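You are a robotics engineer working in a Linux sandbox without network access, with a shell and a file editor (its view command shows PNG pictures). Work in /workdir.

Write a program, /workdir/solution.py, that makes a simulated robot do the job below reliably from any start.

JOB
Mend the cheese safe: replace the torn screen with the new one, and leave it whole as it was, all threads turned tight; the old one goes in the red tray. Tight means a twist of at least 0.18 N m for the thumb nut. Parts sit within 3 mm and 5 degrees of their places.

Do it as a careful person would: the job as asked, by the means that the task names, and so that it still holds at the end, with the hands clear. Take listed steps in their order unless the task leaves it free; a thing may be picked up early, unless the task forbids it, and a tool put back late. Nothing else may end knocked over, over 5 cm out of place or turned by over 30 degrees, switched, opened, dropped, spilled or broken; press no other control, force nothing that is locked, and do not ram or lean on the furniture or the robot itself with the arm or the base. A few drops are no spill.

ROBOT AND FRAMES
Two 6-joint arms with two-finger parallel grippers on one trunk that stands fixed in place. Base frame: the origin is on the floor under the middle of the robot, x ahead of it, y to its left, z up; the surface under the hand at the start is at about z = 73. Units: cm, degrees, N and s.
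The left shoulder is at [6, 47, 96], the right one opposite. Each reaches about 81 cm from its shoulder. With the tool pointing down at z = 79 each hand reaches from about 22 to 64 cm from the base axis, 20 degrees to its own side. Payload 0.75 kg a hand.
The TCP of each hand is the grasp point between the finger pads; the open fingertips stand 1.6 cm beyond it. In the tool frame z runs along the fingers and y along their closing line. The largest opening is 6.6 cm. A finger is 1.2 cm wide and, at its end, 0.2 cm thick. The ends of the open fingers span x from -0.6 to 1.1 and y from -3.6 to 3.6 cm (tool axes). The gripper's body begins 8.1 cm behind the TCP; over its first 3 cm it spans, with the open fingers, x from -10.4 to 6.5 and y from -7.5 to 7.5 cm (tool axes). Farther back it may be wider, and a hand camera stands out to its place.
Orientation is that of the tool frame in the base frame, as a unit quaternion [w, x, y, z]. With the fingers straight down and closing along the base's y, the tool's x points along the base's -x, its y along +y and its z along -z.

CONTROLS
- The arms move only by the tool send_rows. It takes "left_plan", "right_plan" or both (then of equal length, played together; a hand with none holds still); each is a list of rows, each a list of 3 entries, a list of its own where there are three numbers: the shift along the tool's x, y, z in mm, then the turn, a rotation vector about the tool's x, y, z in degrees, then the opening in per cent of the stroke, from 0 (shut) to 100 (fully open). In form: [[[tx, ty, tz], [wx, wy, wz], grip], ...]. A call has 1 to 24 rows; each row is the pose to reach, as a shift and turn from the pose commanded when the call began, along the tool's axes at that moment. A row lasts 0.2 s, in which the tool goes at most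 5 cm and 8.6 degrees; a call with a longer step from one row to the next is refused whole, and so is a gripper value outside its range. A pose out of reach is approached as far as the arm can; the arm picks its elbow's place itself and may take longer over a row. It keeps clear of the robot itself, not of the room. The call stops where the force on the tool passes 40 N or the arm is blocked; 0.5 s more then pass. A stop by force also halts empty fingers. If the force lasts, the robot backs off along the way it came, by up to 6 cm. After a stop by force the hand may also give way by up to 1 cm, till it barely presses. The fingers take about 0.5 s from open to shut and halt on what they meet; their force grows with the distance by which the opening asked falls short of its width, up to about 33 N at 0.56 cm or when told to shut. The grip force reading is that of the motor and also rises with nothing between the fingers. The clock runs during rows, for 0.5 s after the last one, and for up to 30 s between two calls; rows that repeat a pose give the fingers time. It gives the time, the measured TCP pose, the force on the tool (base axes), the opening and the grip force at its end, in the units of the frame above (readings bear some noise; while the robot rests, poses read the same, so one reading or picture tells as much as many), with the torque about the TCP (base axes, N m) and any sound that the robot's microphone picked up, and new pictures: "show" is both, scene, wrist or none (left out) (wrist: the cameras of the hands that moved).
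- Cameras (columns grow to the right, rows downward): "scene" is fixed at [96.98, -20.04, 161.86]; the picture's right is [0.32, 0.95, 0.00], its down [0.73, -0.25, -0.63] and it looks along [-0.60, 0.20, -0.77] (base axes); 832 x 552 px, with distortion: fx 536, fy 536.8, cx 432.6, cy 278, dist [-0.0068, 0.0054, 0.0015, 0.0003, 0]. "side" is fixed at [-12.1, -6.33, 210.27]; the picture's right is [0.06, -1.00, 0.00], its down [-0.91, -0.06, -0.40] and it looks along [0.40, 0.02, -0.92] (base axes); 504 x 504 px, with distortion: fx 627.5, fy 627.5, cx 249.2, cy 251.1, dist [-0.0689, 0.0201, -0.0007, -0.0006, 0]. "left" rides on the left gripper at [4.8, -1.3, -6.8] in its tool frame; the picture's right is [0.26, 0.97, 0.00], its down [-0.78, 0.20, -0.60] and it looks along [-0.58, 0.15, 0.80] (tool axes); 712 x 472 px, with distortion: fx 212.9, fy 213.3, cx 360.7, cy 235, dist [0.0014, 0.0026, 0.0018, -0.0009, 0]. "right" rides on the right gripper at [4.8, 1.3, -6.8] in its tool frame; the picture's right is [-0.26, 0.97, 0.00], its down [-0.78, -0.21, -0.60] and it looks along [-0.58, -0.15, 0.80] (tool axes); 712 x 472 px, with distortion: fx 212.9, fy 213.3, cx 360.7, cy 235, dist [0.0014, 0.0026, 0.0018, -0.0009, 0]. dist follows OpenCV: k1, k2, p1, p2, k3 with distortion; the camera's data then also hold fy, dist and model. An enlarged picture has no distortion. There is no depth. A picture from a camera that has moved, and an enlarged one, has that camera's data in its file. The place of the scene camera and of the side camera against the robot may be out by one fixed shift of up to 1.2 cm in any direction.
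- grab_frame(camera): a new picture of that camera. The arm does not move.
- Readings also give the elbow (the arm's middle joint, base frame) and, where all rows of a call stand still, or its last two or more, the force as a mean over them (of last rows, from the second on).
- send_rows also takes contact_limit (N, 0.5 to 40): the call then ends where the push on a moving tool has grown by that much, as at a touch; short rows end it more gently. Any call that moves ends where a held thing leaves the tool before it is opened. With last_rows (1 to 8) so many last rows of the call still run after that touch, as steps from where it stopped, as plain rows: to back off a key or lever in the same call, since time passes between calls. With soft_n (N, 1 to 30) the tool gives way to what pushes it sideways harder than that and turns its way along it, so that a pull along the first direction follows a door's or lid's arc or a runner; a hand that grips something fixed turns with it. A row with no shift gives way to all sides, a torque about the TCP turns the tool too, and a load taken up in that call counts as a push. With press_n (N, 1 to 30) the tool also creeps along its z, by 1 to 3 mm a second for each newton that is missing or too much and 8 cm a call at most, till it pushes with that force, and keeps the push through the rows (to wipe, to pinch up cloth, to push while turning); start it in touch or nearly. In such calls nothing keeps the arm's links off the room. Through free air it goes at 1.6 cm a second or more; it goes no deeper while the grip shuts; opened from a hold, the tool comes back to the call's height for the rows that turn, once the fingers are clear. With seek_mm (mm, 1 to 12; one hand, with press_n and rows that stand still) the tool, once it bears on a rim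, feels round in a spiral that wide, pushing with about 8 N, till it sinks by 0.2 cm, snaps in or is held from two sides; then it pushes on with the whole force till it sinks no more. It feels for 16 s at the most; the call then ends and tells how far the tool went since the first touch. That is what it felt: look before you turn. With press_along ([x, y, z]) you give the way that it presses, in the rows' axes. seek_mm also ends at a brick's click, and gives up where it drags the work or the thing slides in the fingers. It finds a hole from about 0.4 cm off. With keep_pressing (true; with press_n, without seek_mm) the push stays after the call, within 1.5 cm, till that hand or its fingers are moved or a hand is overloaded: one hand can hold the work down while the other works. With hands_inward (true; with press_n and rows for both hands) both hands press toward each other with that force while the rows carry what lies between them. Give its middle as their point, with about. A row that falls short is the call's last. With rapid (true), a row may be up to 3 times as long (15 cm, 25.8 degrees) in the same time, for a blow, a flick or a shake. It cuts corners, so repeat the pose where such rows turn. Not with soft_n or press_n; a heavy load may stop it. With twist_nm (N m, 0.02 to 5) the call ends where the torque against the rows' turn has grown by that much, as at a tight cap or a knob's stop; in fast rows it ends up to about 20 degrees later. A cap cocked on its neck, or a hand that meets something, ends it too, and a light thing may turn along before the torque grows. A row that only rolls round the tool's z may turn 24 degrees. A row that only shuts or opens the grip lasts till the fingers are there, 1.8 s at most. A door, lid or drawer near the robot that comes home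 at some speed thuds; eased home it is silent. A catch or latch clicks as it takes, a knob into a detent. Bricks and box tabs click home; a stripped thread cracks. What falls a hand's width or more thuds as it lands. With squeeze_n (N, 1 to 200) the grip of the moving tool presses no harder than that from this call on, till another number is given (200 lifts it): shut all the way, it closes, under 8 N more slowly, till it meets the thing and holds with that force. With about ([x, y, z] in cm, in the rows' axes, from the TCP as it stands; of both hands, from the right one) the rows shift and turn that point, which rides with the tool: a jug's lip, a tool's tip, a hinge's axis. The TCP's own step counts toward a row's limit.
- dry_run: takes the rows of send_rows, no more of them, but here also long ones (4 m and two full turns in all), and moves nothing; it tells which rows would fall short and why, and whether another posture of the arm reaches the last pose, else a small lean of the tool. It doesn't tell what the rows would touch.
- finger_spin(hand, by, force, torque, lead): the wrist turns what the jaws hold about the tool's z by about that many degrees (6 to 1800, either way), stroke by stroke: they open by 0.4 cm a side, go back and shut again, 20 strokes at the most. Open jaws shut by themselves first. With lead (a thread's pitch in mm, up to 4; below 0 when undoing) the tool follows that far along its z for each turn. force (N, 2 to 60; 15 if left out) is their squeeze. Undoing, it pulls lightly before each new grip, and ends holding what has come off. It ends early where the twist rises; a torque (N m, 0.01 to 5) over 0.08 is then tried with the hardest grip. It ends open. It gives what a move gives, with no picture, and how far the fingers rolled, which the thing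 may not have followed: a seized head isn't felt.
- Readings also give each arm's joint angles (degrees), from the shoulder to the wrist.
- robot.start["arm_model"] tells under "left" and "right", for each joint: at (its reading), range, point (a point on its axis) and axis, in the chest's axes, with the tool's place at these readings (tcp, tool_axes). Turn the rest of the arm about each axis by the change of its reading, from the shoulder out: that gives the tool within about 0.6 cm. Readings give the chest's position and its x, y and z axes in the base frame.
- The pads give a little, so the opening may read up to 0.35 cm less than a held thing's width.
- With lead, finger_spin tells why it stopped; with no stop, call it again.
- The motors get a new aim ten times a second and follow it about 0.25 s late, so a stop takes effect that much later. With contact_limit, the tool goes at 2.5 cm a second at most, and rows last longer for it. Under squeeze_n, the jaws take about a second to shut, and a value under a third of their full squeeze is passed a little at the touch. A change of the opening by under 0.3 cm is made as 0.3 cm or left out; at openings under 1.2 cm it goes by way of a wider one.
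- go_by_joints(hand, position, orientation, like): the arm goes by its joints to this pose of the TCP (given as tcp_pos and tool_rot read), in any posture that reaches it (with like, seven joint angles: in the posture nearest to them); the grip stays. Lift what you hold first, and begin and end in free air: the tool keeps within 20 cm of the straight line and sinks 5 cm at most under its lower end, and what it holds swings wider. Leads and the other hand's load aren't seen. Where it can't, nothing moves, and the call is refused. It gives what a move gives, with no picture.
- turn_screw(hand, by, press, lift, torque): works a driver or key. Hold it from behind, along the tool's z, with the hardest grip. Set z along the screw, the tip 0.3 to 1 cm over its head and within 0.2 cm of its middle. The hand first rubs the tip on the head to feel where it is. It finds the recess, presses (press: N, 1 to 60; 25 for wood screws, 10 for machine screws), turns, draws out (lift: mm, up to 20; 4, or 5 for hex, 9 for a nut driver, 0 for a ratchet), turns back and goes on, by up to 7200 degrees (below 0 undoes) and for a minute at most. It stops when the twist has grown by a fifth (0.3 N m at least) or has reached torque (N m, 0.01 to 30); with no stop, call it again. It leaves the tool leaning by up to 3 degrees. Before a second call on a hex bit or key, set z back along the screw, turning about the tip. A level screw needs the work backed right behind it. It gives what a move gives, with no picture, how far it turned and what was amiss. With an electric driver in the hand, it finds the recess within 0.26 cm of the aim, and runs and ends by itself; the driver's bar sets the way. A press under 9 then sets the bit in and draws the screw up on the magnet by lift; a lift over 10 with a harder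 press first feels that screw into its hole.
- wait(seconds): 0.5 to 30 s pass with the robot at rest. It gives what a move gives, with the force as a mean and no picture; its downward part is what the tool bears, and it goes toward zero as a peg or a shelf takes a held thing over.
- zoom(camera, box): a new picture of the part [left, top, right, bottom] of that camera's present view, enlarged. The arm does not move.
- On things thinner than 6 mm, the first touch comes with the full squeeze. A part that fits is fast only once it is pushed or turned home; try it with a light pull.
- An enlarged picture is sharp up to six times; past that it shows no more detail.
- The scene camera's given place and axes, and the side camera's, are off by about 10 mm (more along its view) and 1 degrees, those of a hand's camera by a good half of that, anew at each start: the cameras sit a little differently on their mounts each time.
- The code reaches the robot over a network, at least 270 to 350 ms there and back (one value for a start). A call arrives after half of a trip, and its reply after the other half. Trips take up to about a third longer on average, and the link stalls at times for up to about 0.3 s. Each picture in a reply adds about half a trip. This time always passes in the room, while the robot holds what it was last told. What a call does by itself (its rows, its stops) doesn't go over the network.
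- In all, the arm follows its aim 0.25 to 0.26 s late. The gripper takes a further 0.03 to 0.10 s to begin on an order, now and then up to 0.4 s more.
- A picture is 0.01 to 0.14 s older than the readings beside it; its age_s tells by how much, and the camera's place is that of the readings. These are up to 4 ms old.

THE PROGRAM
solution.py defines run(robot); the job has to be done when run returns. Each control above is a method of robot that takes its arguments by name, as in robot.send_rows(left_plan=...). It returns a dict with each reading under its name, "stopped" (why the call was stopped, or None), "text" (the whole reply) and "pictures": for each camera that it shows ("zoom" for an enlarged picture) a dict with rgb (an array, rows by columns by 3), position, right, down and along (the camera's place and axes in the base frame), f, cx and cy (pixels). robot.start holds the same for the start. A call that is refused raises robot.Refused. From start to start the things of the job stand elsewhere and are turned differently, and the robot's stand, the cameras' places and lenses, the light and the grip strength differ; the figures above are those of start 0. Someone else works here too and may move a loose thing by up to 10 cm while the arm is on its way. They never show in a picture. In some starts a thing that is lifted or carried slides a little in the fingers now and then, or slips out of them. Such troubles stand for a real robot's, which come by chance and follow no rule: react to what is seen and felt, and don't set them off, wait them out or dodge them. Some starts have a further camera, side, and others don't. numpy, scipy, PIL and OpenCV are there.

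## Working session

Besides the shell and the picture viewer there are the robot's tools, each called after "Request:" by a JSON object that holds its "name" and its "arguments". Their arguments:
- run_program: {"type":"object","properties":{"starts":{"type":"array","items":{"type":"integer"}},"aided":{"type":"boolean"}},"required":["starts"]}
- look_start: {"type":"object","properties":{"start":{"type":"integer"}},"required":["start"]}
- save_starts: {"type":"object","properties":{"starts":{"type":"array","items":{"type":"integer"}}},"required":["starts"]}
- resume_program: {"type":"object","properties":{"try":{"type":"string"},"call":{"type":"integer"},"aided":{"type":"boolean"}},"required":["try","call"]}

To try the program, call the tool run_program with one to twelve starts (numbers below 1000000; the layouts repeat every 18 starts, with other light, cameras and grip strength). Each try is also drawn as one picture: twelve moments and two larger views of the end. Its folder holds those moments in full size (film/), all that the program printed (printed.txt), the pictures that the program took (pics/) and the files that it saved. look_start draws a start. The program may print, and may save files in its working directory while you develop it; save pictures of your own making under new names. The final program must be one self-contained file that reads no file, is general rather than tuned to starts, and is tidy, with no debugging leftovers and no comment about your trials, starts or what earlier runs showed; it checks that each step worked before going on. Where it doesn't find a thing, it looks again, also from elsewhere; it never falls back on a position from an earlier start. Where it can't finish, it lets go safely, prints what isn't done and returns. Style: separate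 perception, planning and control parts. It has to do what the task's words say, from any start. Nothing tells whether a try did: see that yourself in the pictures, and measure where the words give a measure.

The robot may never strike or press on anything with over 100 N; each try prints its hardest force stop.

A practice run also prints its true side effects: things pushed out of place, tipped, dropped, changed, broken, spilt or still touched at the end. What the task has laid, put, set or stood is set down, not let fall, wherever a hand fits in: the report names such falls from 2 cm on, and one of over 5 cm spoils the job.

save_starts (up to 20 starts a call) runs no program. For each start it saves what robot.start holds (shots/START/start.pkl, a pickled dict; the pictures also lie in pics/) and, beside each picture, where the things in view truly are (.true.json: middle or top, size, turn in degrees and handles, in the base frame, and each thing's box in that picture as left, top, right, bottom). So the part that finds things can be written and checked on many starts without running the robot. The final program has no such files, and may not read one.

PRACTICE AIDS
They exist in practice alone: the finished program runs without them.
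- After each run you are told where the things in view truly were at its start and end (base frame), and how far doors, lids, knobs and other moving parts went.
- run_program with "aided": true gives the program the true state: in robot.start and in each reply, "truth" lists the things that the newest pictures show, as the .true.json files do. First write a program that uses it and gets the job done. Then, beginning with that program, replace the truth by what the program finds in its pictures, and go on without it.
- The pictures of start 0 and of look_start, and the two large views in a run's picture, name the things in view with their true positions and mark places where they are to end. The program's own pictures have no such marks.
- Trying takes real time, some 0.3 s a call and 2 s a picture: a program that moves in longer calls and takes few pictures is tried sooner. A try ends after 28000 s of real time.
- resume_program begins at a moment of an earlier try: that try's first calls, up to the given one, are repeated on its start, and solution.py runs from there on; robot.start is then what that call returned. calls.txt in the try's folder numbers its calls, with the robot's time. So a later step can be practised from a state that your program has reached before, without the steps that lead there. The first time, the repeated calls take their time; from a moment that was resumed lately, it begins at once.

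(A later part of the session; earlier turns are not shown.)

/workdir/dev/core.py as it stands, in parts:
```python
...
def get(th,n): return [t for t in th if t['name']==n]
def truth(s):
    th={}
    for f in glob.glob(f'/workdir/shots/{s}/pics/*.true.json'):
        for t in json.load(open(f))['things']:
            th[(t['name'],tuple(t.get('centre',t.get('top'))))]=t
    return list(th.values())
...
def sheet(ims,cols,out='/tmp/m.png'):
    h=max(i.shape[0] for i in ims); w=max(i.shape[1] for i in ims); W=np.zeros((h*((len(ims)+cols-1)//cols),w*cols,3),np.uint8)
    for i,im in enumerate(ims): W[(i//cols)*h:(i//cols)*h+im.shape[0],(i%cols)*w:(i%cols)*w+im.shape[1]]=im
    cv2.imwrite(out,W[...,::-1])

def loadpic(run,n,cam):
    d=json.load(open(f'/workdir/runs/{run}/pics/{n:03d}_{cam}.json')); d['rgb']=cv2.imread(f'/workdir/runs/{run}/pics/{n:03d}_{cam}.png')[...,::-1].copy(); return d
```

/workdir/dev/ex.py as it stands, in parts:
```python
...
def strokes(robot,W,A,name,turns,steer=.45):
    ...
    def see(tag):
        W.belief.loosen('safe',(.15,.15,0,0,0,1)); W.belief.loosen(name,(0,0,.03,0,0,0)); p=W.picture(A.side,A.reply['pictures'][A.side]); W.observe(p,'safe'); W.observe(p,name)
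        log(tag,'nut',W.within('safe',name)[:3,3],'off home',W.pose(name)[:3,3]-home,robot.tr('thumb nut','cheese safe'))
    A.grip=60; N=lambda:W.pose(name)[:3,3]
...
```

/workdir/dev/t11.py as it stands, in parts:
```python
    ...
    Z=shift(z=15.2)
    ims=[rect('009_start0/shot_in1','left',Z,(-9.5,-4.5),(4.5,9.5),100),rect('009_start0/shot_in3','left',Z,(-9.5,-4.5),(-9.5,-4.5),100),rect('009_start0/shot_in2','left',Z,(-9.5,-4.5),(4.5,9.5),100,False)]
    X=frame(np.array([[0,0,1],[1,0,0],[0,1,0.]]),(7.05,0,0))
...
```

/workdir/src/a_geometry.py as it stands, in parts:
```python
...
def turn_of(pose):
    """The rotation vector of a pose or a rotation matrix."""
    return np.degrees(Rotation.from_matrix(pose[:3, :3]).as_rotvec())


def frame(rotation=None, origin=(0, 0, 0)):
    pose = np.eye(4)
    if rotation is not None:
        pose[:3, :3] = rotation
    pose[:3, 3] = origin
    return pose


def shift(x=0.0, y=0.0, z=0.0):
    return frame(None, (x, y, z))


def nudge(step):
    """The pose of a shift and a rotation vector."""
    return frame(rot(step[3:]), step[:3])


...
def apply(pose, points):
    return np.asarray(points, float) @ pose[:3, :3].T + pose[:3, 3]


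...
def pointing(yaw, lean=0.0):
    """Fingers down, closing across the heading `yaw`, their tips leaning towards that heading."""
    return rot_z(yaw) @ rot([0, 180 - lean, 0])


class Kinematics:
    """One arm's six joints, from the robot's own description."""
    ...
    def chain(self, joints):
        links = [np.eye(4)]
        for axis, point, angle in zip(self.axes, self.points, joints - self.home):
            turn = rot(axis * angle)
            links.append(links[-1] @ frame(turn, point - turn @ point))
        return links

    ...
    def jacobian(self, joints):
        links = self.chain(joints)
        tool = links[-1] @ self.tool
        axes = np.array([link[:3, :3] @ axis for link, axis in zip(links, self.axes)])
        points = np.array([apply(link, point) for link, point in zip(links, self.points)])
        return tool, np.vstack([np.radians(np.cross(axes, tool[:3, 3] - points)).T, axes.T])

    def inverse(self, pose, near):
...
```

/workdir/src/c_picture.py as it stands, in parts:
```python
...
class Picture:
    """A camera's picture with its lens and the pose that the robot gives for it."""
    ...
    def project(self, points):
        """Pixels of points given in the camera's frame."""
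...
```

```bash
cd /workdir/dev; cat > t13.py <<'E'
from core import *
def loadall(f):
    out=[]; f=open(f,'rb')
    while 1:
        try: out.append(pickle.load(f))
        except EOFError: return out
if __name__=='__main__':
  for s in range(3):
    st=pickle.load(open(f'/workdir/shots/{s}/start.pkl','rb')); K=Kinematics(st,'left')
    D=[d for d in loadall(f'/workdir/runs/010_start{s}/arm.pkl') if d['side']=='left']
    print('start',s,turn_of(K.tool[:3,:3]@pointing(0).T))
    if s==0:
        for d in D[12:30]: print(len(d['cmds']),'dq',d['q']-d['q0'],'r',d['q']-d['aim'])
    rows=[];ys=[];ks=[]
    for i,d in enumerate(D):
        if i+1>=len(D) or len(d['cmds'])<4: continue
        q=D[i+1]['q']; a=d['aim']; prev=K.inverse(d['cmds'][-3],a); v=a-prev; r=q-a
        T,J=K.jacobian(q); Ji=inv(J); links=K.chain(q)
        E=np.zeros((6,6))
        for j in range(6):
            e=np.zeros(6); e[j]=.01; T2=nudge(e)@shift(-40,-20,-100)@T; T2=shift(40,20,100)@T2
            E[:,j]=Ji@np.r_[T2[:3,3]-T[:3,3],turn_of(T2@inv(T))]/.01
        ax=np.array([l[:3,:3]@x for l,x in zip(links,K.axes)]); pt=np.array([apply(l,p) for l,p in zip(links,K.points)])
        tq=lambda p:np.cross(ax,p-pt)[:,2]
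        G=np.c_[tq(T[:3,3]-10*T[:3,2]),np.cross(ax,T[:3,0])[:,2],np.ones(6)]
        for j in range(6):
            if abs(v[j])>1:
                row=np.zeros(6+6+18); row[:6]=E[j]; row[6+j]=-np.sign(v[j]); row[12+3*j:15+3*j]=G[j]; rows.append(row); ys.append(r[j]); ks.append(j)
    A=np.array(rows); y=np.array(ys); ks=np.array(ks)
    for name,cols in (('const',list(range(6,12))+list(range(14,30,3))),('E',list(range(12))),('E+const',list(range(12))+list(range(14,30,3))),('all',list(range(30)))):
        x=np.linalg.solve(A[:,cols].T@A[:,cols]+1e-3*np.eye(len(cols)),A[:,cols].T@y); e=y-A[:,cols]@x
        print(name,'rms',np.array([e[ks==j].std() for j in range(6)]),'\n   ',x)
E
python t13.py
```

```text
start 0 [ 0.64  1.1  -0.23]
8 dq [ 25.65  -0.93  -3.08 -19.01  12.7   35.9 ] r [-0.02  1.38  0.15 -0.18  0.41 -0.71]
2 dq [-0.02 -0.03 -0.06 -0.21  0.07  0.2 ] r [-0.03  1.34  0.1  -0.4   0.48 -0.51]
3 dq [-0.03 -0.03  2.94 -1.1  -3.05  1.9 ] r [ 0.08  0.87 -0.91 -0.58  0.97 -0.37]
1 dq [ 0.04 -0.03  0.95  0.22 -0.99  0.9 ] r [ 0.32  0.84 -0.31 -1.18  0.39  0.36]
1 dq [-0.02 -0.   -0.28  0.68  0.54 -0.9 ] r [ 0.38  0.84  0.39 -0.81  0.28  0.39]
1 dq [-0.18 -0.03 -0.3   0.1   0.11 -0.2 ] r [ 0.26  0.81  0.35 -0.11  0.39 -0.29]
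15 dq [-20.85  -0.57  -5.76  25.11  31.52 -74.6 ] r [ 0.17  0.64  0.81 -0.46 -0.65  0.36]
2 dq [-0.01 -0.   -0.05  0.1   0.05  0.  ] r [ 0.17  0.64  0.76 -0.37 -0.6   0.36]
3 dq [-0.05  0.38  3.32 -0.52 -3.47 -0.2 ] r [-0.08 -0.28 -0.23 -0.38 -0.07  0.1 ]
1 dq [0.06 0.05 0.02 0.43 0.74 0.1 ] r [-0.29 -0.23  0.47 -0.44 -0.07 -0.27]
1 dq [ 0.12  0.12 -0.27 -0.23 -0.28  0.1 ] r [-0.27 -0.11  0.42 -0.16 -0.06 -0.28]
1 dq [ 0.03 -0.   -0.36 -0.09  0.65 -0.  ] r [-0.24  0.67  0.05 -0.25  0.26 -0.28]
5 dq [  5.14 -13.47  11.42   0.02   1.7   23.  ] r [ 0.01  0.79 -0.23 -0.46 -0.25 -0.22]
2 dq [ 0.12  0.01  0.01 -0.09  0.2   0.3 ] r [ 0.13  0.79 -0.22 -0.55 -0.05  0.08]
3 dq [-0.06  0.04  3.62  0.17 -4.11  0.  ] r [ 0.47 -0.52 -0.07 -0.67 -0.14  0.58]
1 dq [-0.11  0.24  0.04 -0.    0.38 -0.1 ] r [ 0.6  -0.5   0.83 -0.67 -0.42  0.75]
1 dq [-0.18  0.27 -0.76  0.01  0.54 -0.2 ] r [ 0.56 -0.23  0.48 -0.66 -0.01  0.72]
1 dq [-0.01  0.01 -0.11 -0.01 -0.01  0.  ] r [ 0.55  0.68 -0.38 -0.67  0.51  0.72]
const rms [0.17 0.43 0.56 0.35 0.35 0.23] 
    [ 0.05  0.52  0.4   0.2   0.13  0.42 -0.03  0.31 -0.04 -0.15  0.16 -0.03]
E rms [0.18 0.39 0.47 0.34 0.35 0.24] 
    [ 0.11  0.    0.02  0.05 -0.12  0.03  0.04  0.51  0.44  0.18  0.14  0.42]
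E+const rms [0.14 0.28 0.33 0.17 0.31 0.26] 
    [ 0.06  0.06  1.37 -0.47 -1.23  0.05  0.16  0.55  0.51  0.1   0.13  0.31 -0.05  1.37  1.08  0.25 -0.76 -0.17]
all rms [0.14 0.25 0.34 0.15 0.31 0.23] 
    [ 0.07  0.05  1.27 -0.49 -1.23  0.06  0.16  0.59  0.5   0.07  0.12  0.31  0.    0.   -0.04 -0.02 -0.29  0.83 -0.05 -0.07 -0.61 -0.03  0.09  0.25 -0.02 -0.12 -0.56  2.21 -0.52 -0.15]
start 1 [ 0.98  0.84 -0.15]
const rms [0.17 0.45 0.51 0.35 0.29 0.25] 
    [ 0.15  0.51  0.29  0.18  0.11  0.35 -0.06  0.56 -0.17  0.32  0.3  -0.13]
E rms [0.19 0.4  0.38 0.37 0.25 0.31] 
    [ 0.09 -0.1  -0.05 -0.16  0.19 -0.05  0.11  0.5   0.33  0.16  0.16  0.33]
E+const rms [0.15 0.33 0.29 0.18 0.24 0.25] 
    [ 0.17 -0.05  0.91 -0.5  -0.99  0.03  0.2   0.55  0.45  0.15  0.16  0.27 -0.06  1.07  0.86  0.49 -0.15 -0.18]
all rms [0.15 0.28 0.3  0.17 0.24 0.22] 
    [ 0.19 -0.05  0.8  -0.5  -0.94  0.04  0.2   0.59  0.43  0.13  0.18  0.29  0.    0.   -0.03 -0.02 -0.46  0.58 -0.02 -0.05  0.1  -0.01  0.08  0.47  0.01 -0.15  0.11 -0.31 -4.48 -0.16]
start 2 [ 0.86  0.79 -0.4 ]
const rms [0.24 0.34 0.44 0.57 0.3  0.43] 
    [ 0.01  0.55  0.43  0.19  0.18  0.55 -0.16  0.08  0.42  0.49 -0.07 -0.29]
E rms [0.21 0.38 0.45 0.4  0.3  0.31] 
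    [ 0.01 -0.05  0.06 -0.55  0.01 -0.03  0.03  0.5   0.45  0.17  0.15  0.51]
E+const rms [0.17 0.33 0.38 0.22 0.29 0.26] 
    [ 0.1  -0.02  1.   -1.07 -1.03  0.08  0.12  0.55  0.53  0.13  0.2   0.43  0.04  1.01  0.86  0.15 -0.09 -0.12]
all rms [0.17 0.32 0.33 0.2  0.26 0.24] 
    [ 0.14 -0.04  0.85 -1.02 -1.11  0.04  0.11  0.58  0.51  0.07  0.26  0.44  0.    0.   -0.   -0.01 -0.33  0.78 -0.11 -0.22 -2.75 -0.05  0.07  0.27  0.07  0.19  0.23  3.02 -4.39 -0.11]
```

```bash
cd /workdir/dev; cat > t14.py <<'E'
from t13 import *
for s in range(3):
    st=pickle.load(open(f'/workdir/shots/{s}/start.pkl','rb')); K=Kinematics(st,'left')
    D=[d for d in loadall(f'/workdir/runs/010_start{s}/arm.pkl') if d['side']=='left']
    C0=frame(pointing(0),K.tool[:3,3]+[0.1,0,1.05]); E=C0@inv(K.tool)
    pa=K.inverse(C0,K.home); print('start r',K.home-pa); out=[]
    for i,d in enumerate(D):
        a=K.inverse(E@d['cmds'][-1],d['q']); r=d['q']-a; dq=d['q']-d['q0']; da=a-pa; pa=a
        out.append((len(d['cmds']),r,dq,da,d['q']))
    if s==0:
        for j in (1,2,4):
            print('joint',j)
            for n,r,dq,da,q in out[12:48]: print(f'{n}:{da[j]:.2f}>{dq[j]:.2f}[{r[j]:.2f}]',end=' ' if n<99 else '\n')
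            print()
    for j in range(6):
        line=f'j{j} '
        for n0,lo,hi in((3,.5,99),(1,.12,99),(1,.04,.12)):
            for sg in(1,-1):
                x=[r[j] for n,r,dq,da,q in out if n==n0 and lo<sg*dq[j]<hi]
                line+=f'| {np.mean(x):5.2f}±{np.std(x):.2f}({len(x):2d})' if x else '|                '
        print(line)
E
python t14.py
```

```text
start r [ 0.07  0.74  0.99 -0.   -0.46 -0.16]
joint 1
8:-1.12>-0.93[1.77] 2:0.00>-0.03[1.73] 3:0.38>-0.03[1.31] 1:-0.01>-0.03[1.29] 1:0.01>-0.00[1.28] 1:0.00>-0.03[1.25] 15:-0.50>-0.57[1.18] 2:0.00>-0.00[1.18] 3:1.23>0.38[0.33] 1:0.01>0.05[0.37] 1:0.00>0.12[0.48] 1:-0.78>-0.00[1.25] 5:-13.61>-13.47[1.40] 2:0.00>0.01[1.40] 3:1.31>0.04[0.14] 1:0.23>0.24[0.15] 1:0.00>0.27[0.42] 1:-0.90>0.01[1.33] 21:-7.03>-7.17[1.19] 2:0.00>-0.02[1.17] 3:1.33>0.29[0.13] 1:0.23>0.27[0.17] 1:0.00>0.12[0.29] 1:-0.79>-0.02[1.06] 32:33.77>33.17[0.47] 2:0.00>0.28[0.75] 3:-2.33>-0.34[2.73] 1:-1.69>-2.19[2.23] 1:1.03>-0.08[1.12] 1:0.43>-0.02[0.67] 10:-6.11>-5.16[1.62] 2:0.00>-0.04[1.58] 3:-0.60>-0.26[1.92] 1:-0.32>-0.46[1.79] 1:0.77>-0.02[1.00] 1:0.12>-0.03[0.85] 
joint 2
8:-3.09>-3.08[1.46] 2:-0.00>-0.06[1.41] 3:4.03>2.94[0.32] 1:0.36>0.95[0.91] 1:-1.00>-0.28[1.63] 1:-0.26>-0.30[1.59] 15:-6.36>-5.76[2.20] 2:-0.00>-0.05[2.15] 3:4.41>3.32[1.06] 1:-0.70>0.02[1.77] 1:-0.22>-0.27[1.73] 1:0.00>-0.36[1.36] 5:11.92>11.42[0.87] 2:-0.00>0.01[0.88] 3:3.51>3.62[0.98] 1:-0.87>0.04[1.89] 1:-0.42>-0.76[1.55] 1:0.76>-0.11[0.68] 21:3.76>4.14[1.06] 2:0.00>0.05[1.11] 3:3.50>3.19[0.80] 1:-0.66>0.00[1.47] 1:-0.18>-0.05[1.60] 1:-0.13>-0.23[1.50] 32:-49.70>-49.61[1.59] 2:-0.00>-0.51[1.08] 3:6.92>5.35[-0.49] 1:2.10>2.96[0.37] 1:-1.22>0.13[1.71] 1:-0.84>-0.83[1.72] 10:4.87>4.18[1.03] 2:-0.00>0.02[1.05] 3:4.88>4.32[0.50] 1:0.32>0.76[0.95] 1:-0.89>0.01[1.85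] 1:-0.40>-0.27[1.98] 
joint 4
8:12.72>12.70[-0.32] 2:0.00>0.07[-0.25] 3:-3.55>-3.05[0.26] 1:-0.42>-0.99[-0.32] 1:0.66>0.54[-0.44] 1:0.00>0.11[-0.33] 15:32.53>31.52[-1.34] 2:0.00>0.05[-1.29] 3:-4.03>-3.47[-0.73] 1:0.74>0.74[-0.74] 1:-0.28>-0.28[-0.73] 1:0.32>0.65[-0.41] 5:2.05>1.70[-0.76] 2:0.00>0.20[-0.55] 3:-4.02>-4.11[-0.64] 1:0.66>0.38[-0.92] 1:0.14>0.54[-0.52] 1:-0.54>-0.01[0.01] 21:3.32>2.51[-0.80] 2:0.00>-0.02[-0.82] 3:-4.04>-3.70[-0.49] 1:0.53>0.36[-0.65] 1:-0.00>0.08[-0.57] 1:-0.24>-0.01[-0.35] 32:1.30>1.25[-0.39] 2:0.00>0.20[-0.19] 3:-4.90>-4.12[0.59] 1:-1.32>-1.95[-0.05] 1:0.71>0.22[-0.54] 1:0.32>0.38[-0.47] 10:16.96>17.06[-0.38] 2:0.00>0.04[-0.34] 3:-4.58>-4.40[-0.16] 1:-0.11>-0.50[-0.55] 1:0.55>-0.03[-1.14] 1:0.39>0.65[-0.88] 
j0 |                |                | -0.15±0.09(15)|  0.33±0.10( 8)| -0.16±0.13( 9)|  0.29±0.15( 9)
j1 |  0.46±0.17(13)|                |  0.37±0.14(16)|  2.01±0.26(10)|  0.74±0.48(12)|  1.42±0.39( 9)
j2 |  0.54±0.33(26)|                |  0.91±0.47(18)|  1.46±0.28(28)|  0.97±0.39(11)|  1.26±0.30(12)
j3 | -0.04±0.28( 3)|  0.03±0.23( 5)| -0.12±0.19(34)|  0.14±0.18(29)| -0.04±0.25( 9)|  0.01±0.15( 7)
j4 |                | -0.21±0.35(26)| -0.47±0.27(39)| -0.32±0.27(26)| -0.52±0.16(11)| -0.33±0.12(11)
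j5 | -0.20±0.35( 5)| -0.12±0.20( 6)| -0.34±0.34(19)| -0.00±0.32(20)| -0.48±0.20(10)|  0.09±0.31(11)
start r [ 0.11  0.6   1.24  0.01 -0.55 -0.05]
j0 |                |                | -0.12±0.14(10)|  0.45±0.10( 8)| -0.04±0.17( 7)|  0.46±0.20( 9)
j1 |  0.45±0.21(12)|  2.04±0.21( 2)|  0.35±0.15(15)|  1.89±0.32(14)|  0.81±0.43(12)|  1.64±0.32(11)
j2 |  0.64±0.35(23)|                |  0.78±0.31(22)|  1.72±0.40(14)|  1.24±0.48(17)|  1.36±0.32(10)
j3 | -0.13±0.11( 7)| -0.02±0.13( 2)| -0.09±0.17(35)|  0.03±0.21(35)| -0.08±0.19( 4)| -0.22±0.43( 6)
j4 |                | -0.32±0.28(23)| -0.52±0.25(38)| -0.36±0.22(35)| -0.68±0.28( 5)| -0.32±0.24( 5)
j5 | -0.07±0.26( 5)|  0.02±0.19( 8)| -0.14±0.43(27)|  0.16±0.31(23)| -0.25±0.17( 6)|  0.07±0.30( 9)
start r [ 0.05  0.62  1.05  0.11 -0.52 -0.34]
j0 |                |                | -0.26±0.12(13)|  0.36±0.13(12)| -0.21±0.11( 8)|  0.24±0.17( 9)
j1 |  0.37±0.21(13)|  1.80±0.07( 2)|  0.28±0.23(15)|  1.72±0.21( 9)|  0.73±0.40(13)|  1.38±0.33( 9)
j2 |  0.54±0.36(29)|                |  0.62±0.38(20)|  1.32±0.28(33)|  0.92±0.51( 8)|  1.07±0.52( 5)
j3 |  0.28±0.19( 7)|  0.29±0.36( 5)|  0.10±0.23(37)|  0.38±0.24(33)|  0.20±0.30( 8)|  0.35±0.13( 5)
j4 |                | -0.27±0.28(29)| -0.41±0.26(35)| -0.30±0.24(37)| -0.59±0.23( 9)| -0.36±0.22( 8)
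j5 | -0.48±0.26( 6)| -0.49±0.20( 7)| -0.58±0.25(15)| -0.15±0.30(27)| -0.76±0.47( 6)| -0.30±0.48( 8)
```

```bash
cd /workdir/dev; cat > t15.py <<'E'
from t13 import *
rows=[];ys=[];ks=[]
for s in range(3):
    st=pickle.load(open(f'/workdir/shots/{s}/start.pkl','rb')); K=Kinematics(st,'left')
    D=[d for d in loadall(f'/workdir/runs/010_start{s}/arm.pkl') if d['side']=='left']
    C0=frame(pointing(0),K.tool[:3,3]+[0.1,0,1.05]); E=C0@inv(K.tool)
    for i,d in enumerate(D):
        q=d['q']; a=K.inverse(E@d['cmds'][-1],q); r=q-a; dq=q-d['q0']; n=len(d['cmds'])
        if n==2: continue
        T,J=K.jacobian(q); Ji=inv(J); links=K.chain(q)
        ax=np.array([l[:3,:3]@x for l,x in zip(links,K.axes)]); pt=np.array([apply(l,p) for l,p in zip(links,K.points)])
        G=np.c_[-np.cross(ax,T[:3,3]-12*T[:3,2]-pt)[:,2],-np.cross(ax,T[:3,0])[:,2]]
        for j in range(6):
            if abs(dq[j])>(.15 if n<4 else 2):
                row=np.zeros(9+6+12); row[3*s:3*s+3]=Ji[j,:3]; row[9+j]=-np.sign(dq[j]); row[15+2*j:17+2*j]=G[j]; rows.append(row); ys.append(r[j]); ks.append(j)
A=np.array(rows); y=np.array(ys); ks=np.array(ks)
x=np.linalg.solve(A.T@A+1e-3*np.eye(A.shape[1]),A.T@y); e=y-A@x
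np.set_printoptions(precision=3)
print('rms',np.array([e[ks==j].std() for j in range(6)]),'\nE',x[:9],'\nstick',x[9:15],'\n',x[15:].reshape(6,2).T)
E
python t15.py; python - <<'E'
import pickle,numpy as np
for s in (0,5,12):
    st=pickle.load(open(f'/workdir/shots/{s}/start.pkl','rb')); print(st['left_tcp_pos'],st['left_tool_rot'],st['right_tcp_pos'],st['right_tool_rot'])
import glob
print([np.round(pickle.load(open(f'/workdir/shots/{s}/start.pkl','rb'))[h+'_tool_rot'],2).tolist() for s in range(1,18,2) for h in ('left','right')])
E
```

```text
rms [0.167 0.25  0.364 0.226 0.267 0.283] 
E [ 0.046  0.068 -0.231 -0.005  0.026 -0.265  0.104  0.175 -0.213] 
stick [0.186 0.71  0.482 0.111 0.102 0.259] 
 [[  0.      0.023   0.019   0.052   0.04  -25.162]
 [  0.      0.04   -0.088  -0.027   0.072  -0.799]]
[41.45, 26.15, 103.51] [-0.01, 0.002, 1.0, 0.005] [34.42, -7.3, 103.33] [-0.007, -0.004, 1.0, -0.01]
[25.93, 12.9, 108.52] [-0.005, 0.002, 1.0, 0.009] [34.25, -8.06, 103.43] [-0.006, -0.003, 1.0, -0.008]
[37.81, 30.94, 108.76] [-0.01, 0.001, 1.0, 0.004] [28.33, -5.41, 106.88] [-0.006, -0.004, 1.0, -0.009]
[[-0.01, 0.0, 1.0, 0.01], [-0.0, -0.0, 1.0, -0.01], [-0.01, 0.0, 1.0, 0.01], [-0.01, -0.0, 1.0, -0.01], [-0.0, 0.0, 1.0, 0.01], [-0.01, -0.0, 1.0, -0.01], [-0.01, 0.0, 1.0, 0.01], [-0.0, -0.0, 1.0, -0.01], [-0.0, 0.0, 1.0, 0.01], [-0.01, -0.0, 1.0, -0.01], [-0.01, 0.0, 1.0, 0.01], [-0.01, -0.0, 1.0, -0.01], [-0.01, 0.0, 1.0, 0.01], [-0.01, -0.0, 1.0, -0.01], [-0.01, 0.0, 1.0, 0.01], [-0.01, -0.0, 1.0, -0.01], [-0.01, 0.0, 1.0, 0.01], [-0.0, -0.0, 1.0, -0.01]]
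```

```bash
cd /workdir/dev; cat > t16.py <<'E'
from core import *
import harness
n,(W,L,R)=pickle.load(open('/workdir/runs/009_start0/ck_in.pkl','rb'))
d=loadpic('009_start0',290,'zoom'); p=Picture('scene',d)
T=inv(p.pose)@L.pose; print('eye in tool',inv(T)[:3,3])
print([np.mean([norm(np.subtract(*[t['centre'][:2] for t in get(truth(s),'thumb nut')]))/2**1.5 for s in range(18) if len(get(truth(s),'thumb nut'))==2])])
ims=[]
for y0 in (0,):
    k=36; U,V=np.meshgrid(np.arange(-16,12,1/k),np.arange(-16,6,1/k))
    px=p.project(apply(T,np.stack([U,0*U+y0,V],-1).reshape(-1,3))).reshape(*U.shape,2).astype(np.float32)
    im=cv2.remap(p.rgb,px[...,0],px[...,1],cv2.INTER_CUBIC); im=(255*(im/255.)**.6).astype(np.uint8); o=im.copy()
    for a in range(-16,12,2): cv2.line(o,((a+16)*k,0),((a+16)*k,9999),(255,255,0),1); cv2.putText(o,str(a),((a+16)*k+2,12),0,.5,(255,0,0),2)
    for a in range(-16,6,2): cv2.line(o,(0,(a+16)*k),(9999,(a+16)*k),(255,255,0),1); cv2.putText(o,str(a),(2,(a+16)*k-2),0,.5,(255,0,0),2)
    ims.append(cv2.addWeighted(im,.5,o,.5,0))
sheet(ims,1)
E
python t16.py; rm -f log.txt
```

```text
eye in tool [ -1.24  60.24 -70.  ]
[np.float64(7.753500017666651)]
```

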